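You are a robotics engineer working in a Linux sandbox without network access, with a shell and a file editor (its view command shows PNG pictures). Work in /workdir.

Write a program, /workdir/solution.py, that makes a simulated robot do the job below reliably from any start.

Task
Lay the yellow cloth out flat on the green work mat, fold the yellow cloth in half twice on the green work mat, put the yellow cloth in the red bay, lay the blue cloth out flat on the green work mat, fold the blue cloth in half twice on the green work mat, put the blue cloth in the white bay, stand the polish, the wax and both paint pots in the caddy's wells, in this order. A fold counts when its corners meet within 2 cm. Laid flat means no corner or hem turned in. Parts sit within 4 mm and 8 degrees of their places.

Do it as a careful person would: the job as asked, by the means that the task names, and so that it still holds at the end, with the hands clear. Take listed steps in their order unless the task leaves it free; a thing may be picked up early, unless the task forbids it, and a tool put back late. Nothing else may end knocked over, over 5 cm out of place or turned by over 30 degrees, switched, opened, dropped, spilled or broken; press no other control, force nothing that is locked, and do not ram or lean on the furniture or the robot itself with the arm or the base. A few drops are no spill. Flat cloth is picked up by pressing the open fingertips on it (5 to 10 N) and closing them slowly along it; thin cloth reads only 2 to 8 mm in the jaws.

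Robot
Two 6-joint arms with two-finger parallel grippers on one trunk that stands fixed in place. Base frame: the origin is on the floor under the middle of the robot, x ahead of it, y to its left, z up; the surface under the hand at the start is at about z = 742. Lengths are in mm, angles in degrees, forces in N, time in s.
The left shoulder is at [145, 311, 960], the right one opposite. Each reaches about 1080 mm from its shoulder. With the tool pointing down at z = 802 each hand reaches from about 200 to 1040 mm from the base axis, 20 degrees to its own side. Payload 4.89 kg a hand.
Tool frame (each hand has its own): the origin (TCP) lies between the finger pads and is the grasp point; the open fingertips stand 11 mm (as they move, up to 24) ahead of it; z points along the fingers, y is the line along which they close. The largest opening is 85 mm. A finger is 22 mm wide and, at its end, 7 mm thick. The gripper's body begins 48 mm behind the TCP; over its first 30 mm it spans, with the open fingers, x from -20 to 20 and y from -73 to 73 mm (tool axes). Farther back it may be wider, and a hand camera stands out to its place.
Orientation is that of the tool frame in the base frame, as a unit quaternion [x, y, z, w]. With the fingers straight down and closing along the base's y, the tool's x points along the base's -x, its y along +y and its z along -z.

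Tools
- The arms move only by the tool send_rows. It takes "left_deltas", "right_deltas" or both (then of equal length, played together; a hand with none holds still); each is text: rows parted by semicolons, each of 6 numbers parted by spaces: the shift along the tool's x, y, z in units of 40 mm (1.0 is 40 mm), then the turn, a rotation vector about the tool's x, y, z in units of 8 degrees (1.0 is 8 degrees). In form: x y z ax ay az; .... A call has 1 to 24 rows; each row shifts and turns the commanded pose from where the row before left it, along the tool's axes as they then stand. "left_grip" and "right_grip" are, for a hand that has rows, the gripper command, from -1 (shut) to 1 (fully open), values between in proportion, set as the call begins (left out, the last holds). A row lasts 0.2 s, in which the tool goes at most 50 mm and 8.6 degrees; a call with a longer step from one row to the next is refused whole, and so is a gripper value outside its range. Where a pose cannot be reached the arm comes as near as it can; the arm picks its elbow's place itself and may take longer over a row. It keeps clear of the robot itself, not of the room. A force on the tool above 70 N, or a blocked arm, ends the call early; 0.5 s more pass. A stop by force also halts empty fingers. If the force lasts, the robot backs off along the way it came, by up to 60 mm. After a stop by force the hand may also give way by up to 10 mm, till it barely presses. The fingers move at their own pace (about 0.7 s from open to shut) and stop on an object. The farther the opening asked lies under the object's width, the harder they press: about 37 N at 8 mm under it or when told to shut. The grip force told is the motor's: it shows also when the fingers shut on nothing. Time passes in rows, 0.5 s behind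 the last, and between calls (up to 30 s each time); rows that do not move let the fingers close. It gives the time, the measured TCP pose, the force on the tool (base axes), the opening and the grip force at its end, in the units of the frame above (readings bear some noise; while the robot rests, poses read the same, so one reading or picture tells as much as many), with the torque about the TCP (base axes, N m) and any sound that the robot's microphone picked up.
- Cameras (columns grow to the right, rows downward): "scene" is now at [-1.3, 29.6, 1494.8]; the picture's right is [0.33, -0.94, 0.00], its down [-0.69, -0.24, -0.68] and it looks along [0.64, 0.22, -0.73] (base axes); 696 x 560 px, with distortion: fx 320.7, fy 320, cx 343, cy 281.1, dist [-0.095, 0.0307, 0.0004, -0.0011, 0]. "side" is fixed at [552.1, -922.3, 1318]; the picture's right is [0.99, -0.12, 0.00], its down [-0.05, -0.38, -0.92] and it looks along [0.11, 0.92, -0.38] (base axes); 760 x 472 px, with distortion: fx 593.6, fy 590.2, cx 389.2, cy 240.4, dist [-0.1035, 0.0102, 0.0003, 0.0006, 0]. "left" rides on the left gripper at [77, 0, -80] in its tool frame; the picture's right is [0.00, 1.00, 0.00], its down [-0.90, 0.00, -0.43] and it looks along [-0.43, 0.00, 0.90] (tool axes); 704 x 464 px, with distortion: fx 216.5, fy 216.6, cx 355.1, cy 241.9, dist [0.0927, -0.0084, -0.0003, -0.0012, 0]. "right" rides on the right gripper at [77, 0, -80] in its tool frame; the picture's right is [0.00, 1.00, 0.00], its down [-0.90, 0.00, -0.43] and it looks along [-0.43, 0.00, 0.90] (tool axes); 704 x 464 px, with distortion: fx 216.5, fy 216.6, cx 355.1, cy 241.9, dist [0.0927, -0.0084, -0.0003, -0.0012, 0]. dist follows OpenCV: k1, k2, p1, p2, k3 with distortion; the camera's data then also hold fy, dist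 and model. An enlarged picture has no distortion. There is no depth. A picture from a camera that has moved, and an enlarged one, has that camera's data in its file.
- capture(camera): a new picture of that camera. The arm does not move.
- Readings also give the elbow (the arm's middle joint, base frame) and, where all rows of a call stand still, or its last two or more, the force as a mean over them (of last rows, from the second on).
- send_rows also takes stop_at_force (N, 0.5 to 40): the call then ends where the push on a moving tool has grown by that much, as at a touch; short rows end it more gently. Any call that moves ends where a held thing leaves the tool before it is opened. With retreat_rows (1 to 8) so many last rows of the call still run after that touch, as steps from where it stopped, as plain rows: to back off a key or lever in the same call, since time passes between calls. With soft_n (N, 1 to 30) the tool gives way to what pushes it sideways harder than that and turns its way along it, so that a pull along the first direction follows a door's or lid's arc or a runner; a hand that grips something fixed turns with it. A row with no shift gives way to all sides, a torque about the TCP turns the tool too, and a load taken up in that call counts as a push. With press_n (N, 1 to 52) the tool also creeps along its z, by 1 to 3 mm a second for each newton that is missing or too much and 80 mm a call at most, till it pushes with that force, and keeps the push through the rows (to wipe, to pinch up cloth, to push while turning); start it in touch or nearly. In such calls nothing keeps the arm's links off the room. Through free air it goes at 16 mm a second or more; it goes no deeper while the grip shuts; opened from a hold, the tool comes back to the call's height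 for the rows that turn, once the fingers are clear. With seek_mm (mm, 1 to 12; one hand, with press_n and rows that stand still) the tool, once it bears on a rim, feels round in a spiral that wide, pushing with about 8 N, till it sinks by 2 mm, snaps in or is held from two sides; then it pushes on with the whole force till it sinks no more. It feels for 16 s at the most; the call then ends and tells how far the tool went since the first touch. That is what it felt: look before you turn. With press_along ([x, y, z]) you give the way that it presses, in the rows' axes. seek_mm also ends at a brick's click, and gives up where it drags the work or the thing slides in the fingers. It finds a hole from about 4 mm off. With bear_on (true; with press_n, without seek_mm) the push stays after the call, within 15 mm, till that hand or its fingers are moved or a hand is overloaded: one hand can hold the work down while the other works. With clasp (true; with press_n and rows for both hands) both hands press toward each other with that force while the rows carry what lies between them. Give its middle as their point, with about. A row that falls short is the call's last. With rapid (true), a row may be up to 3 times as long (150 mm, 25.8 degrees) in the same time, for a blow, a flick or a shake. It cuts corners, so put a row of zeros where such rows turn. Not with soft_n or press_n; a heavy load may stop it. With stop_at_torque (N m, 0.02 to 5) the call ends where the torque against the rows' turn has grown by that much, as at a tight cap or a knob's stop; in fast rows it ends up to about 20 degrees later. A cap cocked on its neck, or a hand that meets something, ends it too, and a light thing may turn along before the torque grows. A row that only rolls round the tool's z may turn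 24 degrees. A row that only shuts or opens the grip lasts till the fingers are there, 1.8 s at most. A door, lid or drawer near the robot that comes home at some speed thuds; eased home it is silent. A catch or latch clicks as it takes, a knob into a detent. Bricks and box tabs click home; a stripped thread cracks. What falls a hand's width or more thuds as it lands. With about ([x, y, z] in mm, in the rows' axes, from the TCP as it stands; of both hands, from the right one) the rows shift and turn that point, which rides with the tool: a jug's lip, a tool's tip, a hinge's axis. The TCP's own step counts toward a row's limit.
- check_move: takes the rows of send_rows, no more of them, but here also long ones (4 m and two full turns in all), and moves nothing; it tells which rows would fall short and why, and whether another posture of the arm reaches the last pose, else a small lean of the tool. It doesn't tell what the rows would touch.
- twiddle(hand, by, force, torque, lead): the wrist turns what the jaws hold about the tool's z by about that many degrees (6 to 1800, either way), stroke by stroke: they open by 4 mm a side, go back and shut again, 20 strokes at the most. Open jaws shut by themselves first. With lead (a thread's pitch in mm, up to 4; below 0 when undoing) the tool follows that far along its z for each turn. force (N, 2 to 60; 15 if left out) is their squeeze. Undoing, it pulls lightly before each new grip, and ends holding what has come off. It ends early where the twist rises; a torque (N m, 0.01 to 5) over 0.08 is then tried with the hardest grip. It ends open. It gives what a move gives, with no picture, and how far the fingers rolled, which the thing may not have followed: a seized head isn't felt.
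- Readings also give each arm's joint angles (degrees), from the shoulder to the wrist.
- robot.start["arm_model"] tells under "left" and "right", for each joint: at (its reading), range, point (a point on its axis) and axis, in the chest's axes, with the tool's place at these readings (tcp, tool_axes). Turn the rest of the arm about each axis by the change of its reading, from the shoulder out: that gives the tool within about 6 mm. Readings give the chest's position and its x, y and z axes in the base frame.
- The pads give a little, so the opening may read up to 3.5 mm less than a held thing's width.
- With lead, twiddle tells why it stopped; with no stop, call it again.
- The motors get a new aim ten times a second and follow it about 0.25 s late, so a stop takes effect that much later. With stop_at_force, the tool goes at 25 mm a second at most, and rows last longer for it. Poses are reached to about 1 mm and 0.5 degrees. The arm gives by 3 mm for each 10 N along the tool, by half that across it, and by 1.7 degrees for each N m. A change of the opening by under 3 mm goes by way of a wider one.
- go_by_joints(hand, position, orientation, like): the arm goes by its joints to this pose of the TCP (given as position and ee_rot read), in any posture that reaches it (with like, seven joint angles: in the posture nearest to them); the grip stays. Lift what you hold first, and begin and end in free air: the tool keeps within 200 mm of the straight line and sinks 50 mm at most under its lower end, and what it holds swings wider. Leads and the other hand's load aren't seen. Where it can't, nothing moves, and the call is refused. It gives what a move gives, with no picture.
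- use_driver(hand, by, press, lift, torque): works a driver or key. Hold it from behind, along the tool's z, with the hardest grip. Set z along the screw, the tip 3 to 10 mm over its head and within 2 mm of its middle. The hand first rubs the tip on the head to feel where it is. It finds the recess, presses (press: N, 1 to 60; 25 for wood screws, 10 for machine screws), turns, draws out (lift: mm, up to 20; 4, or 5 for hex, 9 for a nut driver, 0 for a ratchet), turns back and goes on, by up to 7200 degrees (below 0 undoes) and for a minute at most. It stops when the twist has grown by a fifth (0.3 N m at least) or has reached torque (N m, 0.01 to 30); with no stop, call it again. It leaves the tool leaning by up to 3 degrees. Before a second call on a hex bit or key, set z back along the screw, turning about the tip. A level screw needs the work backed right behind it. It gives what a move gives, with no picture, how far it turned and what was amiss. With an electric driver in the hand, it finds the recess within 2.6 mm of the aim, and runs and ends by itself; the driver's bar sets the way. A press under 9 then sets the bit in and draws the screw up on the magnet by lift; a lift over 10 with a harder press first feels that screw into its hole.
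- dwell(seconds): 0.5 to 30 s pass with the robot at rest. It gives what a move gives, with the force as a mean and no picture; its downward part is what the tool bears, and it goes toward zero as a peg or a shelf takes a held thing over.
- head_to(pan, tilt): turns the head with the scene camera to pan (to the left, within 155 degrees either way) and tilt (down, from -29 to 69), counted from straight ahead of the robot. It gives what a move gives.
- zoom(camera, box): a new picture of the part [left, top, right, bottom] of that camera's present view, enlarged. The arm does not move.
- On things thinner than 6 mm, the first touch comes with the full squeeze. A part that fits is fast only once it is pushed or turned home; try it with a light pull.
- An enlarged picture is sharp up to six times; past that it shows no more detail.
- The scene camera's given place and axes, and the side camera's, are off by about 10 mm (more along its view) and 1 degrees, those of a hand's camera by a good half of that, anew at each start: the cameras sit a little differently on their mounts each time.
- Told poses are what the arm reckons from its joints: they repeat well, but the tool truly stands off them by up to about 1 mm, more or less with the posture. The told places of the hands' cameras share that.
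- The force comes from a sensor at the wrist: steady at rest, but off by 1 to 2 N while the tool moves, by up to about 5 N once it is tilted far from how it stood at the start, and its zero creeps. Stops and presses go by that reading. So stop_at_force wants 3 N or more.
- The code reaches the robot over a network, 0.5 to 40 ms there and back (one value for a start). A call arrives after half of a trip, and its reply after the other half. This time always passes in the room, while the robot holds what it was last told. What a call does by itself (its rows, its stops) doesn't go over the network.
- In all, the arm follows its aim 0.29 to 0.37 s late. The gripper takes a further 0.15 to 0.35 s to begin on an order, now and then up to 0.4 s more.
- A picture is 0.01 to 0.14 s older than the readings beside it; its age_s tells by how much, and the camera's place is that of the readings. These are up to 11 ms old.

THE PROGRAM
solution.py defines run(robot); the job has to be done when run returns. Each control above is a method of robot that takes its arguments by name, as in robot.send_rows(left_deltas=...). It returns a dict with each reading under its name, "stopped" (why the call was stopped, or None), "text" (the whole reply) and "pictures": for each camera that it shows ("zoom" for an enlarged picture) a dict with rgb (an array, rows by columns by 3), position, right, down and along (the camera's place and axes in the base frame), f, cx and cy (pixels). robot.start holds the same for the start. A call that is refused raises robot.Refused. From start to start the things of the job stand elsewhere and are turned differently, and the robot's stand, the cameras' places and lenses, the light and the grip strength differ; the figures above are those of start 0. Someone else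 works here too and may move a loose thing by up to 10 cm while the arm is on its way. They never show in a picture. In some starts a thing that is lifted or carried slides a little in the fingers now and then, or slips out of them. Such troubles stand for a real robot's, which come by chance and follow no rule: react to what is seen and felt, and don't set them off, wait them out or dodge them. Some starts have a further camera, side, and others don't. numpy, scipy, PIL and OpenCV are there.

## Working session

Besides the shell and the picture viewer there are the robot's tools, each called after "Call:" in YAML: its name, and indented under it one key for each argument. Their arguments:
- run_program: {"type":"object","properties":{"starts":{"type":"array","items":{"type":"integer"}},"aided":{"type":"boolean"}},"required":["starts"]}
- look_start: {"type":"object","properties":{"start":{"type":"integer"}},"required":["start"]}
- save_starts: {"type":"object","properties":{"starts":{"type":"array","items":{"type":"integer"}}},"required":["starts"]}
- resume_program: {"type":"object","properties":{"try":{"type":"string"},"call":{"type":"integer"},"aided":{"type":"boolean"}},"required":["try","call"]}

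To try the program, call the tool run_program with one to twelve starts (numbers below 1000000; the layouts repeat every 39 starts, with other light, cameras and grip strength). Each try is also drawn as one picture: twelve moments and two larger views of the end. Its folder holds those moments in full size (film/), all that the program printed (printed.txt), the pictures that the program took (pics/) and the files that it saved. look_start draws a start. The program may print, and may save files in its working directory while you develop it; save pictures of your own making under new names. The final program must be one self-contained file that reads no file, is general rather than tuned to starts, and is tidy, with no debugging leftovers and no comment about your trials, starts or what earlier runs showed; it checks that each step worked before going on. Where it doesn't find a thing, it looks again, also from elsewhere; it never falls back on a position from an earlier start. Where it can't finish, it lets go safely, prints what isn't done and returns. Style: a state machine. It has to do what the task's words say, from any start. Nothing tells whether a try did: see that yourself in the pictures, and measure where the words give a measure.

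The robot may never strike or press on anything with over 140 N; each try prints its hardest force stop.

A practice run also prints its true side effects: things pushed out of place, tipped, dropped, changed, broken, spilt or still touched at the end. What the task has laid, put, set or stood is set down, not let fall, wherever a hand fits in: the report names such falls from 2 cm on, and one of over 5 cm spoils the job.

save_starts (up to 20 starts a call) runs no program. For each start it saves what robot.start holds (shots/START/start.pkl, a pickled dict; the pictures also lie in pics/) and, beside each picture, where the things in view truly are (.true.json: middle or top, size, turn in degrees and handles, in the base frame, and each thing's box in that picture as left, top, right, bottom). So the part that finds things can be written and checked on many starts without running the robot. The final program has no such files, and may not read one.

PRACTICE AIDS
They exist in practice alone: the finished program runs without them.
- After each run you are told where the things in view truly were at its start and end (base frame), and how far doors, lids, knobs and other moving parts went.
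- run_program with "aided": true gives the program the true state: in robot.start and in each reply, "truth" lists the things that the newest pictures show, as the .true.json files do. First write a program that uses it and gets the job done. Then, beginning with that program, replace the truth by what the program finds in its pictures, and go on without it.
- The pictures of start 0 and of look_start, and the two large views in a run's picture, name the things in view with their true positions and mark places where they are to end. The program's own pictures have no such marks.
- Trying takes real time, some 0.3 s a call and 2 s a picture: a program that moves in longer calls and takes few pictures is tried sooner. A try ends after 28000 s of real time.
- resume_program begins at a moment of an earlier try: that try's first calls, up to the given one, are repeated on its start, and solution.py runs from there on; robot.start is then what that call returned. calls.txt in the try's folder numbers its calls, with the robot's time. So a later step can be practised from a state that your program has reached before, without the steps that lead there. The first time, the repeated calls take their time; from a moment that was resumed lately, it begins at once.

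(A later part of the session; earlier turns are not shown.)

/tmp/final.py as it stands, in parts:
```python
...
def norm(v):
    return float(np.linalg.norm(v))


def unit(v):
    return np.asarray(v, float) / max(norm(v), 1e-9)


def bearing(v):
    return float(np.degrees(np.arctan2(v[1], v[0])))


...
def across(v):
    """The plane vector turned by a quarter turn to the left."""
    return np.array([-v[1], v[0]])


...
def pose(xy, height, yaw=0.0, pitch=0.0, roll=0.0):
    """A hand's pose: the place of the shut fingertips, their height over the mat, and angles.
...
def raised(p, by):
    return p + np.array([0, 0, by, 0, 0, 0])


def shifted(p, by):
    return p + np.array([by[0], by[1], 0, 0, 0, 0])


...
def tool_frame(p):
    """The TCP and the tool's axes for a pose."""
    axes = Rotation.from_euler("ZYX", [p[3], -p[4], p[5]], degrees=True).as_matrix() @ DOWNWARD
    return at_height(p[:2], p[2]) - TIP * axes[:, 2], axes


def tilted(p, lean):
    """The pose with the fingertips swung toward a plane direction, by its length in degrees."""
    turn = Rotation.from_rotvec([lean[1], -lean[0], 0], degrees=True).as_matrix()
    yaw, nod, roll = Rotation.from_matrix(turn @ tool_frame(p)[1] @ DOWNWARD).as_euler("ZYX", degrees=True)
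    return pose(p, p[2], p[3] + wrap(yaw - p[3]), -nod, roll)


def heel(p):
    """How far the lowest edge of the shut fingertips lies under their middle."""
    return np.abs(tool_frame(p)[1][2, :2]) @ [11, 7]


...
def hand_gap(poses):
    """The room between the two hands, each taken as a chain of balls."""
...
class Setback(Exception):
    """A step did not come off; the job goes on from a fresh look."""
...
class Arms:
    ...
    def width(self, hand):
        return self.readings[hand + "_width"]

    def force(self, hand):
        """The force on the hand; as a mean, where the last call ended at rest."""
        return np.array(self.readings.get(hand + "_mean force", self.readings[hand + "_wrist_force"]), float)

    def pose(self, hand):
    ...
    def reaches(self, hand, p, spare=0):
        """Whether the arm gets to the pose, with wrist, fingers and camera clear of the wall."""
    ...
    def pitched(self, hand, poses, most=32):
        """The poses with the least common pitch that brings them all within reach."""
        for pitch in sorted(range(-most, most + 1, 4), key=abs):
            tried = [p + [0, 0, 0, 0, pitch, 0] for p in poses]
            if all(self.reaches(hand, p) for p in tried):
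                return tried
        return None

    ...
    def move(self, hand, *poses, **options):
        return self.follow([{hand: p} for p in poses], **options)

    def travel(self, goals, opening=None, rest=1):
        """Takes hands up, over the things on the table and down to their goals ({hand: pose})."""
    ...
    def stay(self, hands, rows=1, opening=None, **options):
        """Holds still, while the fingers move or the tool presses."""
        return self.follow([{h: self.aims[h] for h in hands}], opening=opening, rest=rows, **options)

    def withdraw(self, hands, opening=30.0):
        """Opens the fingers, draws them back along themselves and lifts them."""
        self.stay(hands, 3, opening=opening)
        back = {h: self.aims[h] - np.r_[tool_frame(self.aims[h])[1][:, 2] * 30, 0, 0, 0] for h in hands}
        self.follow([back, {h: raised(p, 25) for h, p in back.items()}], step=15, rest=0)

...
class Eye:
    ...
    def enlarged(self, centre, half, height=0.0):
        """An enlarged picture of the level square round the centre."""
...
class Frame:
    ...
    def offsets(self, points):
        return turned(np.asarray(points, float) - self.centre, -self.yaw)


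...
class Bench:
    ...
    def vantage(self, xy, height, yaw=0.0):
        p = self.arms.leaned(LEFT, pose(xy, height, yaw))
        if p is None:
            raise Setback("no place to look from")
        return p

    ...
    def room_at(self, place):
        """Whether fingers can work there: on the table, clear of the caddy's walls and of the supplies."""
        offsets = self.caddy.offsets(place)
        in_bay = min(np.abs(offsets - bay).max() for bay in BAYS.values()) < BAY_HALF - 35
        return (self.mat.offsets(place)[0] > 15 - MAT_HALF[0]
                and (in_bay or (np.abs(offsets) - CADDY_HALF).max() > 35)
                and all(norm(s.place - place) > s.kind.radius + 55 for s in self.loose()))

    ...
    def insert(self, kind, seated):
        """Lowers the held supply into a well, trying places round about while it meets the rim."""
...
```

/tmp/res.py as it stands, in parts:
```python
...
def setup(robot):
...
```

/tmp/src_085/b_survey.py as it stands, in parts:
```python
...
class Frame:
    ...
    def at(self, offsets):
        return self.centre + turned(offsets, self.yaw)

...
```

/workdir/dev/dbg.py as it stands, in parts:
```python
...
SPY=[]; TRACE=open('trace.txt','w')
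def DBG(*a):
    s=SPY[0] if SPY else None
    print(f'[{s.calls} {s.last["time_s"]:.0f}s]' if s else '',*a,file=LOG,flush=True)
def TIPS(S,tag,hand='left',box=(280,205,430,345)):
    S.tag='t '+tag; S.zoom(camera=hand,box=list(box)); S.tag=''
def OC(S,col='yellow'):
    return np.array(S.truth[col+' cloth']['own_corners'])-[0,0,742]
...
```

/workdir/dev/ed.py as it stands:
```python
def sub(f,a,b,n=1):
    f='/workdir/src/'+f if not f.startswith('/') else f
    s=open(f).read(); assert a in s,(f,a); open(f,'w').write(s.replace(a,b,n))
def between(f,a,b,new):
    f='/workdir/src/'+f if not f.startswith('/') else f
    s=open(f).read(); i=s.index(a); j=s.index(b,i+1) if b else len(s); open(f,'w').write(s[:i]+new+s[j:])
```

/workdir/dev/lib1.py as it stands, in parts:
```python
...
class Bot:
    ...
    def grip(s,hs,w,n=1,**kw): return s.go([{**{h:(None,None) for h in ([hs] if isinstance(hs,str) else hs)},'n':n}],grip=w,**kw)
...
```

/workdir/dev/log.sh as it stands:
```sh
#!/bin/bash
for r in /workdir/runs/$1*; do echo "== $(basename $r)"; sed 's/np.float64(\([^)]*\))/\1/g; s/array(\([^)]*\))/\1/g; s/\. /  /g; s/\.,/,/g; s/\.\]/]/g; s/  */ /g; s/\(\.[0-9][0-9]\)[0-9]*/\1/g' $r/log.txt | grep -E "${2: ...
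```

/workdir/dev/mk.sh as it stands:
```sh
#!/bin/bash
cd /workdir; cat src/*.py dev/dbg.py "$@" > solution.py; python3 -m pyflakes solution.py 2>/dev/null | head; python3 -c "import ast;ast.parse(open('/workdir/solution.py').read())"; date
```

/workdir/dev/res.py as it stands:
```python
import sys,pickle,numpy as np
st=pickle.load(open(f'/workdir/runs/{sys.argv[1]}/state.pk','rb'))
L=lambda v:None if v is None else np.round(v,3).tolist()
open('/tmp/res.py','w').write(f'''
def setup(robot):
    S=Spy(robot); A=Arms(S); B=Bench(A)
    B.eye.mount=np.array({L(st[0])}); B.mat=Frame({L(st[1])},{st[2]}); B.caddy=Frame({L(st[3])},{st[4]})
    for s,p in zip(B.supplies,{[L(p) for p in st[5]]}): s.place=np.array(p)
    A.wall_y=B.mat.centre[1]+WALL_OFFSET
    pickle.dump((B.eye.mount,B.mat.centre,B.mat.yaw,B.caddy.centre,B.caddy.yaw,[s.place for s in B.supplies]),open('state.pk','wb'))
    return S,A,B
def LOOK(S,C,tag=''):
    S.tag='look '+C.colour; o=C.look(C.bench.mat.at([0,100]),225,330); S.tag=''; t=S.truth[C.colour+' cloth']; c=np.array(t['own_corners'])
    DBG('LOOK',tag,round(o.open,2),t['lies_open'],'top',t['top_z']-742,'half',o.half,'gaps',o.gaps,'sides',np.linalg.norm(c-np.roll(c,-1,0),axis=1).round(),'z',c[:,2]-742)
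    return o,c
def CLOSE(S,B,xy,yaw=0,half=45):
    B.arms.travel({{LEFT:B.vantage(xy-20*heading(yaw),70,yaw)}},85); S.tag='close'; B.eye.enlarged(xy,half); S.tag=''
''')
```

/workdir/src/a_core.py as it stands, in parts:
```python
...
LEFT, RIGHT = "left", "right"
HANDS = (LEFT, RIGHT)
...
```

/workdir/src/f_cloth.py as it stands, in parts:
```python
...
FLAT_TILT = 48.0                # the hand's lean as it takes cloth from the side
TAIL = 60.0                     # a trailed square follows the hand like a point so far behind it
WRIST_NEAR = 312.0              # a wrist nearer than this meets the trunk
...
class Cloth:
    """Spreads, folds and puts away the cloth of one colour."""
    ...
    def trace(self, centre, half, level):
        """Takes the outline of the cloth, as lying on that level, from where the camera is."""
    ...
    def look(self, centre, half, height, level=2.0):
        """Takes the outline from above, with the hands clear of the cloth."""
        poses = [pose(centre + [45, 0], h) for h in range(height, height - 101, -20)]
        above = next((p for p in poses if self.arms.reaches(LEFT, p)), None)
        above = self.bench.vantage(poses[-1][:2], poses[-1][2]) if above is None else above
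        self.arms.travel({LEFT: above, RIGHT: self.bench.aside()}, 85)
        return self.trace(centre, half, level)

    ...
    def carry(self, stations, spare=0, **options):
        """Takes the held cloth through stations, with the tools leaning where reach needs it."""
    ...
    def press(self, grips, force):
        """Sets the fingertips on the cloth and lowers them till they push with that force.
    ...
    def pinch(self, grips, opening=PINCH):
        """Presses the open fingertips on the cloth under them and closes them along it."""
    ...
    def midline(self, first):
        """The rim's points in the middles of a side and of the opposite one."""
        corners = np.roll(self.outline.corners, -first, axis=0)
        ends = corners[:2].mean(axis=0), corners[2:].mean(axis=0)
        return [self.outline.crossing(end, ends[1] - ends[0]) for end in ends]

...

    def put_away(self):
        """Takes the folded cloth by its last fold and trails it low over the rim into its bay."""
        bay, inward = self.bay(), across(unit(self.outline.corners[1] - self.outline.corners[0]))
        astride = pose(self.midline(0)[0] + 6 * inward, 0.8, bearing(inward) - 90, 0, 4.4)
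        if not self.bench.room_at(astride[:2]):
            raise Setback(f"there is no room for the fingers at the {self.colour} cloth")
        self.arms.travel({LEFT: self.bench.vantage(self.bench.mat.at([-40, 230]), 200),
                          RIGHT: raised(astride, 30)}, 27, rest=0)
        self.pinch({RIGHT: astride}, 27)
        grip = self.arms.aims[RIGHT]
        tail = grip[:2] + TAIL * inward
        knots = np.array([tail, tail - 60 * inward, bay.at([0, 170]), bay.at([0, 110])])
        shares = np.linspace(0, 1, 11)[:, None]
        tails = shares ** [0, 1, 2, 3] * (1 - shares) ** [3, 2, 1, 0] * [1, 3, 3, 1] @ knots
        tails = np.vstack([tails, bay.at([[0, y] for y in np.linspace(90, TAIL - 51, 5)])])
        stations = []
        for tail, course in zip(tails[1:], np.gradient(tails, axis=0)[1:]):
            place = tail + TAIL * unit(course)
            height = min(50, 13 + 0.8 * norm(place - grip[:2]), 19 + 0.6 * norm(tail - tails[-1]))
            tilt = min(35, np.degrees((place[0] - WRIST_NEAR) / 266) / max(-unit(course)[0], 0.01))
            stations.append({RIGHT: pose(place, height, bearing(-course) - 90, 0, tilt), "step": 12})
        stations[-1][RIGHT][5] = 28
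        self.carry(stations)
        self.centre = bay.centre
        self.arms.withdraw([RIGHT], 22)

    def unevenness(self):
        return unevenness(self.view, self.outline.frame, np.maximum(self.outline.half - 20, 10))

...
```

```bash
cd /workdir; cat dev/squares.py; cat dev/ld.py; ls runs/086_start54 | head -20
```

```text
exec(open('/workdir/dev/sol.py').read())
import re
ims=[];lab=[]
for r in [r for p in sys.argv[1].split(',') for r in ([p] if os.path.isdir('/workdir/runs/'+p) else runs(p))]:
    st=pickle.load(open(f'/workdir/runs/{r}/state.pk','rb')); K=Frame(st[3],st[4])
    for l in open(f'/workdir/runs/{r}/log.txt'):
        if re.search('check_square >|check_bay >',l):
            c=int(l[1:].split()[0]); d=load(f'/workdir/runs/{r}/c{c:04d}_zoom.pkl'); col='blue' if 'blue' in d['tag'] else 'yellow'; t=d['truth'].get(col+' cloth'); v=View(d,st[0]); im=np.ascontiguousarray(d['rgb'][...,::-1])
            if t:
                C=np.array(t['own_corners']); print(r,c,np.c_[K.offsets(C[:,:2]),C[:,2]-742].round().astype(int).tolist())
                for i,p in enumerate(v.pixels(C)): cv2.circle(im,tuple(p.astype(int).tolist()),3,(255,0,255),1)
            ims.append(im); lab.append(f"{r[4:]} c{c}")
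cv2.imwrite('/tmp/m.png',montage(ims,int(sys.argv[2]),float(sys.argv[3]),lab))
import pickle,cv2,numpy as np,glob
def load(f):
    d=pickle.load(open(f,'rb')); d['rgb']=cv2.imdecode(d['rgb'],1)[...,::-1].copy(); return d
def pics(run,pat='c*'):
    return [load(f) for f in sorted(glob.glob(f'/workdir/runs/{run}/{pat}.pkl'))]
c0000_left.pkl
c0000_right.pkl
c0000_scene.pkl
c0000_side.pkl
c0001_left.pkl
c0002_scene.pkl
c0004_left.pkl
c0006_left.pkl
c0008_left.pkl
c0010_left.pkl
c0012_left.pkl
c0013_scene.pkl
c0015_left.pkl
c0017_left.pkl
c0019_left.pkl
c0021_left.pkl
c0023_left.pkl
c0024_scene.pkl
c0026_left.pkl
c0028_left.pkl
```

```bash
cd /workdir; for r in runs/086*; do echo $r | cut -c10-; sed 's/np.float64(\([^)]*\))/\1/g' $r/log.txt | awk '/> put_away/{f=1; a=$NF; next} f&&/check_bay/{print "   ",a,"->",$NF; f=0} f{printf "%s ",$0}'; done | cut -c1-200; python3 - <<'E'
s=open('/workdir/dev/squares.py').read()
s=s.replace("    st=pickle","    if not os.path.exists(f'/workdir/runs/{r}/state.pk'): continue\n    prev=''\n    st=pickle").replace("        if re.search('check_square >|check_bay >',l):","        if 'inspect > check_bay' in l: break\n        if re.search(sys.argv[4] if len(sys.argv)>4 else 'check_square >|check_bay >',l):").replace("; print(r,c,np.c_[K.offsets(C[:,:2]),C[:,2]-742].round().astype(int).tolist())","")
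open('/workdir/dev/squares.py','w').write(s)
E
python3 dev/squares.py 086 5 0.42 'check_bay >'
```

```text
start39
[303 601s]    shut ('r', 781, 0, 2.3, 5.81, 3.2)     12 -> 9
start42
[169 309s]    shut ('r', 777, 0, 2.3, 6.42, 2.3)     13 -> 23
[287 549s]    shut ('r', 774, 0, 1.6, 4.79, 9.2)     18 -> 27
start43
[163 308s]    shut ('r', 668, 0, 1.9, 6.79, 1.6)     17 -> 24
start48
[179 323s]    shut ('r', 628, 0, 1.6, 7.3, 0.8) [186 334s]    shut ('r', 628, 0, 1.2, 7.4, 1.6)     20 -> 34
start51
[164 308s]    shut ('r', 743, 0, 1.9, 7.41, 2.8)     13 -> 11
[284 558s]    shut ('r', 736, 0, 3.0, 6.46, 2.5) [285 564s]       TEXT ['the right forearm leant on something, up to 5 N']     10 -> 8
start54
start55
[222 413s]    shut ('r', 589, 0, 1.6, 6.99, 2.4)     14 -> 10
start59
start65
[187 343s]    SHORT right [551.  294.9  -0.7  -3.8   0.    4.4] [ 4.1  1.8  6.9 -0.4  0.5  0.6] [187 343s]    shut ('r', 741, 0, 6.2, 10.67, 1.9)     9 -> 22
[344 665s]    shut ('r', 742, 0, 2.1, 6.99, 1.5)     19 -> 26
start67
[227 414s]    shut ('r', 657, 0, 1.6, 7.35, 0.4) [235 426s]    shut ('r', 657, 0, 1.1, 9.33, 1.5)     12 -> 47
[328 613s]    shut ('r', 660, 0, 2.0, 5.67, 2.1)     9 -> 7
start73
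[250 487s]    shut ('r', 706, 0, 1.8, 6.73, 3.1)     22 -> 15
start76
[181 345s]    SHORT right [758.3 139.4  -0.8  -5.1   0.    4.4] [ 0.7  2.3  7.7 -0.2  0.1  0.7] [181 345s]    shut ('r', 772, 0, 6.9, 10.37, 2.4)     8 -> 7
[299 606s]    shut ('r', 777, 0, 2.3, 6.01, 1.6)     6 -> 30
```

View /tmp/m.png

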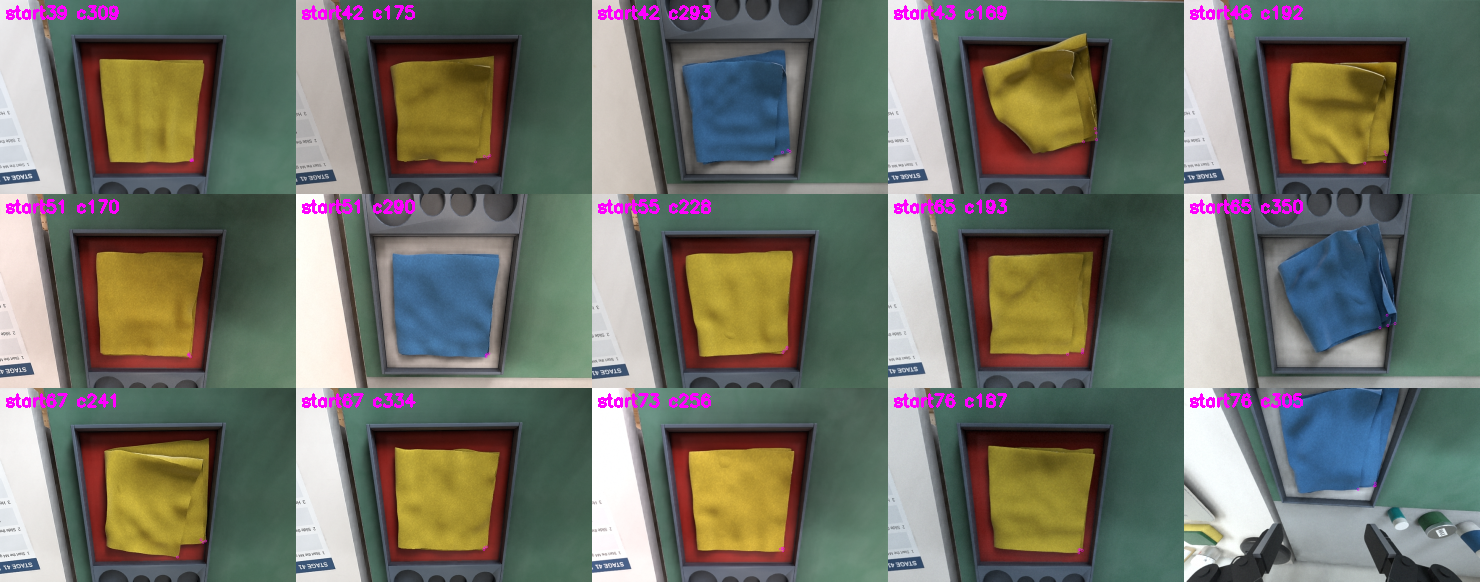

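```bash
cd /workdir; grep -l -i -E "put_away|astride|bay" dev/e*.py dev/lib*.py | tr '\n' ' '; ls -t runs | head -60 | tr '\n' ' '; for f in $(grep -l -i -E "astride|put_away" dev/e*.py); do echo "--- $f"; head -c 1500 $f; done | head -120
```

```text
dev/e34.py dev/e40.py 086_start67 086_start73 086_start39 086_start55 086_start48 086_start65 086_start59 086_start76 086_start42 086_start51 086_start43 086_start54 085_start12 084_start12 083_start12 082_start12 081_start12 080_start15 080_start27 080_start4 080_start33 080_start37 080_start21 080_start9 080_start26 080_start14 080_start16 080_start11 080_start35 079_start12 078_start12 077_start12 076_start37 075_start12 074_start37 073_start37 073_start7 073_start5 073_start1 073_start12 073_start22 072_start17 071_start12 070_start17 069_start17 068_start0 067_start0 066_start0 065_start0 064_start12 064_start5 064_start9 064_start17 064_start0 064_start22 063_start10 062_start10 061_start3 060_start3 059_start3 
```

```bash
cd /workdir; cat dev/res2.py dev/lib5.py; grep -n "def setup" -A22 dev/lib3.py; cat dev/story.py; sed -n '/^2\(1[89]\|2[0-9]\) /p' runs/086_start67/trace.txt | cut -c1-170
```

```text
import sys,pickle,numpy as np
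# res2.py run ... : setup() picks the saved state whose mat is nearest to the true one
L=lambda v:None if v is None else np.round(v,3).tolist()
S=[]
for r in sys.argv[1:]:
    st=pickle.load(open(f'/workdir/runs/{r}/state.pk','rb')); S.append((r,L(st[0]),L(st[1]),st[2],L(st[3]),st[4],[L(p) for p in st[5]]))
open('/tmp/res.py','w').write(f'''
STATES={S}
def setup(robot):
    S=Spy(robot); A=Arms(S); B=Bench(A); m=np.array(S.truth['green work mat']['top'][:2])
    st=min(STATES,key=lambda s:norm(m-s[2])); S.run=st[0]; st=st[1:]
    B.eye.mount=np.array(st[0]); B.mat=Frame(st[1],st[2]); B.caddy=Frame(st[3],st[4])
    for s,p in zip(B.supplies,st[5]): s.place=None if p is None else np.array(p)
    A.wall_y=B.mat.centre[1]+WALL_OFFSET
    pickle.dump((B.eye.mount,B.mat.centre,B.mat.yaw,B.caddy.centre,B.caddy.yaw,[s.place for s in B.supplies]),open('state.pk','wb'))
    return S,A,B
''')
def HANG(S,C,tag):
    A=C.arms; m=np.mean([A.pose(h)[:3] for h in HANDS],0)
    if 'scene' not in S.__dict__: S.scene=View(S.capture(camera='scene')['pictures']['scene'])
    u=S.scene.pixels(at_height(m[:2],m[2]-150)); S.tag='t '+tag; S.zoom(camera='scene',box=[int(x) for x in (u[0]-70,u[1]-55,u[0]+70,u[1]+55)]); S.tag=''
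    c=OC(S,C.colour)-m; DBG(tag,[A.width(h) for h in HANDS],*c.round().astype(int))
def GRIPS(C,sense):
    o=C.outline; ks=(2,1) if sense>0 else (3,0); G={}
    for h,k,f in zip(HANDS,ks,(-90,90)):
        v=Vertex(0,o.corners[k],unit(o.corners.mean(0)-o.corners[k]),90,1)
        G[h]=C.grip_at(h,v,np.copysign(1,across(v.inward)@heading(f)),f)[1]
    return G
def LIFT(C,G,x,h=290):
    span=norm(G[LEFT][:2]-G[RIGHT][:2])-4; mat=C.bench.mat; f=Frame(mat.at([x,LANE_Y]),mat.yaw); mid=(G[LEFT][:2]+G[RIGHT][:2])/2
    C.pick_up(G,mat.at([0,LANE_Y]))
    C.carry([placed(abreast(span),Frame(mid+s*(f.centre-mid),mat.yaw),z)|{'step':28} for s,z in ((0,40),(.3,160),(1,h))],rest=3)
    return span,f
def SHAKE(C,span,f,pts,h=290,step=150):
    t=C.arms.readings['time_s']
    C.arms.follow([{k:tilted(p,[0,0 if k==LEFT else 16]) for k,p in placed(abreast(span),Frame(f.at([a,0]),f.yaw),h+b).items()} for a,b in pts],step=step,rapid=True,rest=0); DBG('   rows',len(pts),'took',round(C.arms.readings['time_s']-t,2))
exec(open('/workdir/dev/sol.py').read())
import re
# story.py cols scale run:lo-hi ...
ims=[];lab=[]; cols,scale=int(sys.argv[1]),float(sys.argv[2]); H=int(os.environ.get('HALF',175))
for a in sys.argv[3:]:
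    r,rg=a.split(':'); lo,hi=map(int,rg.split('-'))
    st=pickle.load(open(f'/workdir/runs/{r}/state.pk','rb'))
    P=[(int(l.split()[0]),np.array(re.search(r'-> \[([^\]]*)\]',l)[1].split(),float)) for l in open(f'/workdir/runs/{r}/trace.txt') if "grip': -1" in l]
    L=[(int(f[-13:-9]),f) for f in sorted(glob.glob(f'/workdir/runs/{r}/c*zoom.pkl')) if pickle.load(open(f,'rb'))['tag'].startswith('look')]
    for (c,f),(c2,_) in zip(L,L[1:]+[(9999,0)]):
        if not lo<=c<=hi: continue
        d=load(f); col=d['tag'].split()[1]; t=d['truth'].get(col+' cloth'); v=View(d,st[0])
        rim=cloth_rim(v,col,v.ground(v.size/2),330,Frame(st[3],st[4]))
        if rim is None: continue
        g=grid((rim.max(0)+rim.min(0))/2,H,1/scale); im=v.sample(at_height(g,2))[...,::-1].copy()
        Q=lambda q:(int(round((q[1]-g[0,0,1])*scale)),int(round((q[0]-g[0,0,0])*scale)))
        for i,q in enumerate(t['own_corners'] if t else []):
            q=Q(v.ground(v.pixels(np.array(q,float)),2)); cv2.circle(im,q,2,(255,0,255),-1); cv2.putText(im,str(i),(q[0]+4,q[1]-3),0,.45,(255,0,255),1)
        for n,p in P:
            if c<n<c2 and p[2]<15: cv2.circle(im,Q(p),int(11*scale),(0,0,255),1)
        ims.append(im); lab.append(f"s{r.split('start')[1]} c{c} {t['lies_open'] if t else ''}")
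cv2.imwrite('/tmp/m.png',montage(ims,cols,1,lab)); print(len(ims))
218 400.3 l 12 [160.9 169.7   0. ] {'left_grip': -0.3647058823529412, 'right_grip': -0.3647058823529412} -> [450.5 425.  200.7] F [0.3, -0.8, -0.5] m - w 26.8 
218 400.3 r 12 [-273.4  300.9  181.4] {'left_grip': -0.3647058823529412, 'right_grip': -0.3647058823529412} -> [553.4 186.5  31.2] F [0.2, 0.3, 0.0] m - w 26.8 
219 401.9 r 5 [ 0.  -1.4 18.4] {} -> [553.5 186.2  11.8] F [-0.3, 0.4, -0.2] m -0.02 w 26.8 
220 403.7 r 6 [ 0.  -0.7  9. ] {'stop_at_force': 8} -> [553.5 186.7   3.3] F [0.3, 0.4, 0.5] m 0.33 w 26.8 
221 405.1 r 4 [ 0.  -0.1  1.5] {} -> [553.5 186.5   2.5] F [0.2, 0.4, 0.1] m 0.11 w 26.8 
222 406.5 r 4 [ 0.  -0.1  1.5] {} -> [553.7 186.6   0.8] F [-0.1, 0.7, 1.3] m 1.27 w 26.8 
223 407.9 r 4 [ 0.  -0.1  1.2] {} -> [553.7 186.7   0.7] F [-0.6, 0.4, 4.3] m 4.18 w 26.8 
224 409.3 r 4 [ 0.  -0.   0.4] {} -> [553.7 186.7   0.7] F [-0.5, -0.1, 4.2] m 4.26 w 26.8 
225 410.7 r 4 [ 0.  -0.   0.3] {} -> [553.7 186.7   0.7] F [-0.7, 0.1, 4.0] m 4.22 w 26.8 
226 412.1 r 4 [ 0.  -0.   0.4] {} -> [553.7 186.8   0.7] F [-1.2, -0.4, 6.4] m 6.23 w 26.8 
227 413.5 r 1 [0. 0. 0.] {'right_grip': -1.0} -> [554.1 187.    1.5] F [-0.3, -0.2, 7.9] m 7.35 w 0.4 
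228 414.9 r 4 [  0.    2.1 -27.7] {'right_grip': -0.3647058823529412} -> [553.4 186.6  25.6] F [0.3, 0.4, -0.3] m - w 27.6 
229 416.5 r 5 [ 0.  -1.  13.4] {} -> [553.4 186.2  12. ] F [0.1, 0.2, -0.2] m 0.0 w 27.6 
```

```bash
cd /workdir; python3 - <<'E'
import sys; sys.path.insert(0,'dev')
from ed import *
F='f_cloth.py'
between(F,'''    def put_away(self):''','''        grip = self.arms.aims[RIGHT]''','''    def put_away(self):
        """Takes the folded cloth by its last fold and trails it low over the rim into its bay.

        The fingers close along the fold; across it they would draw the top layer off the others.
        """
        bay, inward = self.bay(), across(unit(self.outline.corners[1] - self.outline.corners[0]))
        on_fold = self.arms.pitched(RIGHT, [pose(self.midline(0)[0] + PA[0] * inward, h, bearing(inward)) for h in (0, 35)])
        if on_fold is None or not self.bench.room_at(on_fold[0][:2]):
            raise Setback(f"there is no room for the fingers at the {self.colour} cloth")
        self.arms.travel({LEFT: self.bench.vantage(self.bench.mat.at([-40, 230]), 200), RIGHT: on_fold[1]}, PA[1], rest=0)
        self.pinch({RIGHT: on_fold[0]}, PA[1])
        TIPS(SPY[0], 'shut', RIGHT, (255, 190, 455, 350)); DBG('   held', *REL(self))  # DBG
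''')
sub(F,'''pose(place, height, bearing(-course) - 90, 0, tilt), "step": 12})
        stations[-1][RIGHT][5] = 28
        self.carry(stations)
''','''pose(place, height, bearing(-course), tilt), "step": 12})
        stations[-1][RIGHT][4] = 28
        self.carry(stations)
        TIPS(SPY[0], 'end', RIGHT, (205, 140, 505, 400)); DBG('   held', self.arms.width(RIGHT), *REL(self))  # DBG
''')
open('dev/dbg.py','a').write('''
PA=[5,26]
def REL(C):
    if C.colour+' cloth' not in SPY[0].truth: return ()
    c=OC(SPY[0],C.colour); return (c-[*c[0,:2],0]).round().astype(int)
''')
E
cat > dev/e49.py <<'E'
def run(robot):
    S,A,B=setup(robot); C=Cloth(B,'yellow'); C.trace(np.array(S.truth['yellow cloth']['centre'][:2]),130,6); DBG('before',*REL(C))
    C.put_away(); o=C.look(C.bay().centre,120,200,10); DBG('after',*REL(C),o.sides,C.unevenness())
E
python3 dev/res2.py 086_start43; dev/mk.sh /tmp/res.py dev/e49.py; cat dev/tagged.py
```

```text
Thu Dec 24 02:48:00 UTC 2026
exec(open('/workdir/dev/sol.py').read())
r,cols,scale=sys.argv[1],int(sys.argv[2]),float(sys.argv[3]); lo,hi=(int(sys.argv[4]),int(sys.argv[5])) if len(sys.argv)>4 else (3,9999)
ims=[];lab=[]
for f in sorted(glob.glob(f'/workdir/runs/{r}*/c*.pkl')):
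    d=load(f); c=int(f.split('/c')[-1][:4])
    if lo<=c<=hi and (len(sys.argv)<7 or d['tag'].startswith(sys.argv[6])): ims.append(d['rgb'][...,::-1]); lab.append(f"c{c} {d['tag']}")
cv2.imwrite('/tmp/m.png',montage(ims,cols,scale,lab)); print(len(ims))
```

Call:
resume_program:
  try: "086_start43"
  call: 154
  aided: true

```text
start 43: the program ran to its end; ended at 321 s after 14 calls; force stops 0; side effects: none; picture: runs/087_start43/film.png
truly, at the start (base frame, mm): yellow cloth middle [486.0, 639.0, 756.0], its own corners [[417.0, 694.0, 741.0], [456.0, 613.0, 741.0], [519.0, 541.0, 741.0], [588.0, 713.0, 742.0]], 33% lying open; green work mat top [540.0, 195.0, 742.0], turned -90.0 degrees; red bay top [439.0, 3.0, 746.0], turned -90.0 degrees; blue cloth middle [702.0, 605.0, 754.0], its own corners [[586.0, 588.0, 742.0], [692.0, 550.0, 750.0], [841.0, 577.0, 741.0], [666.0, 691.0, 742.0]], 37% lying open; white bay top [667.0, 3.0, 746.0], turned -90.0 degrees; polish bottle middle [618.0, 370.0, 786.0], turned 96.0 degrees; wax tin middle [518.0, 246.0, 760.0], turned -49.0 degrees; paint pot middle [489.0, 148.0, 762.0], turned 50.0 degrees; paint pot middle [705.0, 232.0, 762.0], turned 165.0 degrees; polishing caddy middle [553.0, 3.0, 752.0], turned -90.0 degrees
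truly, at the end (base frame, mm): yellow cloth middle [431.0, 17.0, 752.0], its own corners [[489.0, 81.0, 747.0], [493.0, 53.0, 754.0], [487.0, 86.0, 756.0], [476.0, 83.0, 754.0]], 26% lying open; green work mat top [540.0, 195.0, 742.0], turned -90.0 degrees; red bay top [439.0, 3.0, 746.0], turned -90.0 degrees; blue cloth middle [702.0, 605.0, 753.0], its own corners [[582.0, 576.0, 742.0], [692.0, 549.0, 751.0], [841.0, 577.0, 741.0], [666.0, 691.0, 742.0]], 37% lying open; white bay top [667.0, 3.0, 746.0], turned -90.0 degrees; polish bottle middle [817.0, 384.0, 784.0], turned 96.0 degrees; wax tin middle [816.0, 303.0, 758.0], turned -49.0 degrees; paint pot middle [815.0, 143.0, 760.0], turned 49.0 degrees; paint pot middle [816.0, 223.0, 760.0], turned 165.0 degrees; instruction sheet middle [435.0, -250.0, 750.0], its own corners [[323.0, -187.0, 750.0], [338.0, -335.0, 750.0], [547.0, -313.0, 750.0], [532.0, -166.0, 750.0]], 100% lying open; polishing caddy middle [553.0, 3.0, 752.0], turned -90.0 degrees; parts scale tare button middle [629.0, -405.0, 769.0], slid to -0.0 (shut 0.0, open 2.0); parts scale middle [715.0, -350.0, 759.0], turned -90.0 degrees; art brush middle [700.0, -492.0, 755.0], turned -1.0 degrees
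truly, parts that move: parts scale tare button slides from 0 (shut) to 2 (open) mm: -0 at the start, -0 to -0 on the way, -0 at the end
```

```bash
cd /workdir; dev/log.sh 087; python3 dev/tagged.py 087_start43 4 0.5 0 999 ''
```

```text
== 087_start43
[2 292s] before [0 0 1] [-3 -2 9] [-5 1 7] [-16 -2 6]
[6 305s] shut ('r', 683, 0, 3.1, 4.08, 2.1)
[7 305s] held [0 0 1] [-1 -6 5] [-4 4 4] [-16 2 4]
[10 315s] held 2.1 [0 0 5] [ 4 -26 11] [-2 5 15] [-13 1 12]
[14 321s] after [0 0 5] [ 4 -28 12] [-2 5 14] [-13 2 12] [120.6 128.6 125.3 120.3] 0.07
6
```

View /tmp/m.png

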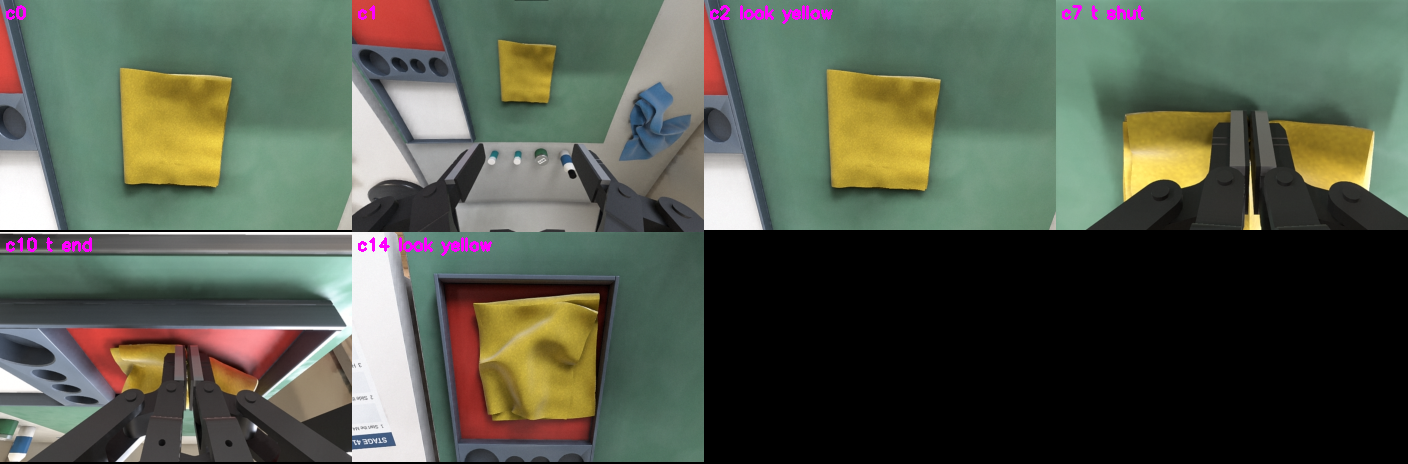

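```bash
cd /workdir; cat > dev/lib6.py <<'E'
def SIDE_LOOK(C,tag):
    S=SPY[0]; S.tag='t '+tag; C.bench.eye.enlarged(C.arms.aims[RIGHT][:2],48,C.arms.aims[RIGHT][2]+6); S.tag=''; DBG('  ',tag,C.arms.width(RIGHT),C.arms.pose(RIGHT)[2].round(1),C.arms.force(RIGHT),*REL(C))
def scoop(C,D,w0,steps,force=6,t=2.8,dx=0,pics=True):
    A=C.arms; inward=across(unit(C.outline.corners[1]-C.outline.corners[0])); pin=C.midline(0)[0]+D*inward-dx*across(inward)
    at=lambda w,h:pose(pin-w/2*inward,h,bearing(inward)-90,0,np.degrees(t/max(w,20)))
    A.travel({LEFT:pose(pin+[110,10],40,-180+0,40) if A.reaches(LEFT,pose(pin+[110,10],40,-180,40)) else C.bench.vantage(pin+[150,60],60,-150),RIGHT:at(w0,30)},w0,rest=0)
    if pics: SIDE_LOOK(C,'above')
    C.press({RIGHT:at(w0,0)},force); h=A.aims[RIGHT][2]
    if pics: SIDE_LOOK(C,'pressed')
    for w in steps:
        A.move(RIGHT,at(w,h),opening=w,rest=2)
        if pics: SIDE_LOOK(C,f'w{w}')
    return inward
def tow(C,inward):
    bay=C.bay(); grip=C.arms.aims[RIGHT]; T=TAIL-15
    tail = grip[:2] + T * inward
    knots = np.array([tail, tail - 60 * inward, bay.at([0, 170]), bay.at([0, 110])])
    shares = np.linspace(0, 1, 11)[:, None]
    tails = shares ** [0, 1, 2, 3] * (1 - shares) ** [3, 2, 1, 0] * [1, 3, 3, 1] @ knots
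    tails = np.vstack([tails, bay.at([[0, y] for y in np.linspace(90, T - 35, 5)])])
    stations = []
    for tail, course in zip(tails[1:], np.gradient(tails, axis=0)[1:]):
        place = tail + T * unit(course)
        height = min(50, 13 + 0.8 * norm(place - grip[:2]), 19 + 0.6 * norm(tail - tails[-1]))
        tilt = min(35, np.degrees((place[0] - WRIST_NEAR) / 266) / max(-unit(course)[0], 0.01))
        stations.append({RIGHT: pose(place, height, bearing(-course) - 90, 0, tilt), "step": 12})
    stations[-1][RIGHT][5] = 28
    C.carry(stations[:3]); SIDE_LOOK(C,'tow'); C.carry(stations[3:]); SIDE_LOOK(C,'end')
    C.arms.withdraw([RIGHT], 26)
E
cat > dev/e49.py <<'E'
def run(robot):
    S,A,B=setup(robot); C=Cloth(B,'yellow'); C.trace(np.array(S.truth['yellow cloth']['centre'][:2]),130,6); DBG('before',*REL(C))
    tow(C,scoop(C,32,40,(30,20,10,0))); o=C.look(C.bay().centre,120,200,10); DBG('after',*REL(C),o.sides,C.unevenness())
E
dev/mk.sh /tmp/res.py dev/lib6.py dev/e49.py
```

```text
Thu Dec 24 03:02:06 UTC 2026
```

Call:
resume_program:
  try: "086_start43"
  call: 154
  aided: true

```text
start 43: the program ran to its end; ended at 331 s after 28 calls; force stops 0; side effects: none; picture: runs/088_start43/film.png
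truly, at the start (base frame, mm): yellow cloth middle [486.0, 639.0, 756.0], its own corners [[417.0, 694.0, 741.0], [456.0, 613.0, 741.0], [519.0, 541.0, 741.0], [588.0, 713.0, 742.0]], 33% lying open; green work mat top [540.0, 195.0, 742.0], turned -90.0 degrees; red bay top [439.0, 3.0, 746.0], turned -90.0 degrees; blue cloth middle [702.0, 605.0, 754.0], its own corners [[586.0, 588.0, 742.0], [692.0, 550.0, 750.0], [841.0, 577.0, 741.0], [666.0, 691.0, 742.0]], 37% lying open; white bay top [667.0, 3.0, 746.0], turned -90.0 degrees; polish bottle middle [618.0, 370.0, 786.0], turned 96.0 degrees; wax tin middle [518.0, 246.0, 760.0], turned -49.0 degrees; paint pot middle [489.0, 148.0, 762.0], turned 50.0 degrees; paint pot middle [705.0, 232.0, 762.0], turned 165.0 degrees; polishing caddy middle [553.0, 3.0, 752.0], turned -90.0 degrees
truly, at the end (base frame, mm): yellow cloth middle [430.0, 14.0, 750.0], its own corners [[485.0, 86.0, 759.0], [480.0, 69.0, 753.0], [471.0, 80.0, 757.0], [471.0, 84.0, 759.0]], 26% lying open; green work mat top [540.0, 195.0, 742.0], turned -90.0 degrees; red bay top [439.0, 3.0, 746.0], turned -90.0 degrees; blue cloth middle [702.0, 605.0, 753.0], its own corners [[582.0, 576.0, 742.0], [692.0, 549.0, 751.0], [841.0, 577.0, 741.0], [666.0, 691.0, 742.0]], 37% lying open; white bay top [667.0, 3.0, 746.0], turned -90.0 degrees; polish bottle middle [817.0, 384.0, 784.0], turned 96.0 degrees; wax tin middle [816.0, 303.0, 758.0], turned -49.0 degrees; paint pot middle [815.0, 143.0, 760.0], turned 49.0 degrees; paint pot middle [816.0, 223.0, 760.0], turned 165.0 degrees; instruction sheet middle [435.0, -250.0, 750.0], its own corners [[323.0, -187.0, 750.0], [338.0, -335.0, 750.0], [547.0, -313.0, 750.0], [532.0, -166.0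, 750.0]], 100% lying open; polishing caddy middle [553.0, 3.0, 752.0], turned -90.0 degrees; parts scale tare button middle [629.0, -405.0, 769.0], slid to -0.0 (shut 0.0, open 2.0); parts scale middle [715.0, -350.0, 759.0], turned -90.0 degrees; art brush middle [700.0, -492.0, 755.0], turned -1.0 degrees
truly, parts that move: parts scale tare button slides from 0 (shut) to 2 (open) mm: -0 at the start, -0 to -0 on the way, -0 at the end
```

```bash
cd /workdir; dev/log.sh 088; python3 dev/tagged.py 088_start43 3 0.6 3 999 ''
```

```text
== 088_start43
[2 292s] before [0 0 1] [-3 -2 9] [-5 1 7] [-16 -2 6]
[4 297s] above 40.0 30.1 [-0.1 0.4 0.9] [0 0 1] [-3 -2 9] [-5 1 7] [-16 -2 6]
[11 307s] pressed 40.5 0.1 [-1.4 -0.4 6.3] [0 0 1] [-2 -2 9] [-5 1 7] [-16 -2 6]
[13 308s] w30 31.5 1.0 [-0.5 -4.5 8.1] [0 0 1] [-3 -3 9] [-5 1 7] [-16 -2 6]
[15 310s] w20 21.2 2.1 [-1.2 -5.8 10.4] [0 0 1] [-4 -4 8] [-5 2 6] [-16 -1 5]
[17 311s] w10 12.4 1.7 [-1.1 -4.8 11.2] [0 0 1] [-8 -8 8] [-8 -1 9] [-16 -2 7]
[19 313s] w0 2.8 3.3 [ 0.5 -0 11.1] [0 0 1] [-11 -12 7] [-12 -3 10] [-17 -2 8]
[21 316s] tow 2.8 50.4 [-0.6 2.8 -1.3] [0 0 1] [-18 -7 6] [-15 4 9] [-16 7 9]
[24 323s] end 2.8 19.4 [-1.1 1.8 -0.1] [ 0 0 17] [ -6 -18 12] [-14 -7 16] [-15 -3 17]
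[28 331s] after [ 0 0 17] [ -5 -17 11] [-14 -6 15] [-14 -2 17] [123.8 128.9 121.7 132.1] 0.10
9
```

View /tmp/m.png

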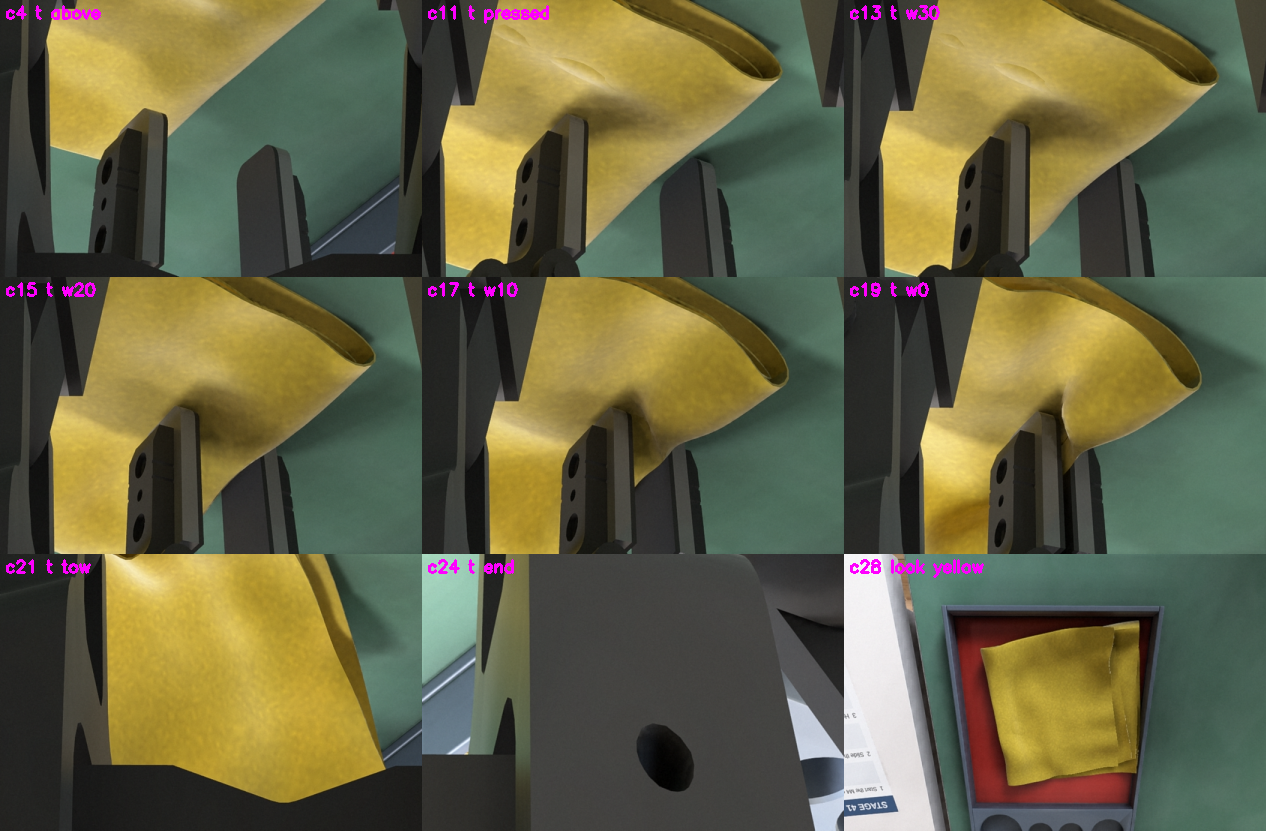

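```bash
cd /workdir; cat >> dev/lib6.py <<'E'
def shortfall(w): return 57 - (57.15**2-(w/2-5.2)**2)**.5
def RL(C,tag):
    S=SPY[0]; TIPS(S,tag,'right',(215,130,495,370)); DBG('  ',tag,[C.arms.width(h) for h in HANDS],C.arms.pose(LEFT)[2].round(1),C.arms.force(LEFT),C.arms.force(RIGHT),*REL(C))
def arch(C,D=20,ws=(78,70,61,52),force=12,pitch=25,pics=True):
    A=C.arms; inward=across(unit(C.outline.corners[1]-C.outline.corners[0])); apex=C.midline(0)[0]; yaw=bearing(inward)
    base=pose(apex+D*inward,0,yaw-180,pitch); z=np.r_[tool_frame(base)[1][:,2],0,0,0]
    at=lambda w,h:raised(base,h)+z*shortfall(w)
    grip=tilted(pose(apex+(20+14)*inward,21,yaw-90),FLAT_TILT*inward); ready=shifted(grip,-32*inward)
    DBG('gap',hand_gap({LEFT:at(52,5),RIGHT:grip}),A.reaches(RIGHT,ready),A.reaches(LEFT,base))
    A.travel({LEFT:at(ws[0],25),RIGHT:raised(ready,25)},ws[0]); A.move(RIGHT,ready,opening=42,step=10); RL(C,'above')
    h=heel(base)+3; A.move(LEFT,at(ws[0],h+5),step=10,rest=3); f0=A.force(LEFT)[2]
    for i in range(8):
        A.move(LEFT,at(ws[0],h),step=3,rest=3); lack=force-A.force(LEFT)[2]+f0
        if lack<2: break
        h-=min(lack/3.5,2.5)
    RL(C,'pressed')
    for w in ws[1:]:
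        A.move(LEFT,at(w,h),opening=w,rest=2); RL(C,f'w{w}')
    A.move(RIGHT,grip,raised(grip,8),step=8); RL(C,'in')
    A.stay([RIGHT],opening=0); RL(C,'shut')
    A.move(LEFT,at(ws[-1],40),step=10,rest=0); A.move(LEFT,C.bench.vantage(apex+[40,160],200)); RL(C,'off')
    return inward
def tow2(C,inward):
    bay=C.bay(); grip=C.arms.aims[RIGHT]; T=TAIL-15
    tail = grip[:2] + T * inward
    knots = np.array([tail, tail - 60 * inward, bay.at([0, 170]), bay.at([0, 110])])
    shares = np.linspace(0, 1, 11)[:, None]
    tails = shares ** [0, 1, 2, 3] * (1 - shares) ** [3, 2, 1, 0] * [1, 3, 3, 1] @ knots
    tails = np.vstack([tails, bay.at([[0, y] for y in np.linspace(90, T - 42, 5)])])
    stations = []
    for tail, course in zip(tails[1:], np.gradient(tails, axis=0)[1:]):
        place = tail + T * unit(course)
        height = min(50, 25 + 0.8 * norm(place - grip[:2]), 19 + 0.6 * norm(tail - tails[-1]))
        tilt = min(42, np.degrees((place[0] - WRIST_NEAR) / 266) / max(-unit(course)[0], 0.01))
        stations.append({RIGHT: pose(place, height, bearing(-course) - 90, 0, tilt), "step": 12})
    stations[-1][RIGHT][5] = 32
    C.carry(stations); RL(C,'end')
    C.arms.withdraw([RIGHT], 22)
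E
cat > dev/e49.py <<'E'
def run(robot):
    S,A,B=setup(robot); C=Cloth(B,'yellow'); C.trace(np.array(S.truth['yellow cloth']['centre'][:2]),130,6); DBG('before',*REL(C))
    tow2(C,arch(C)); o=C.look(C.bay().centre,120,200,10); DBG('after',*REL(C),o.sides,C.unevenness())
E
dev/mk.sh /tmp/res.py dev/lib6.py dev/e49.py
```

```text
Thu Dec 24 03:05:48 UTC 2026
```

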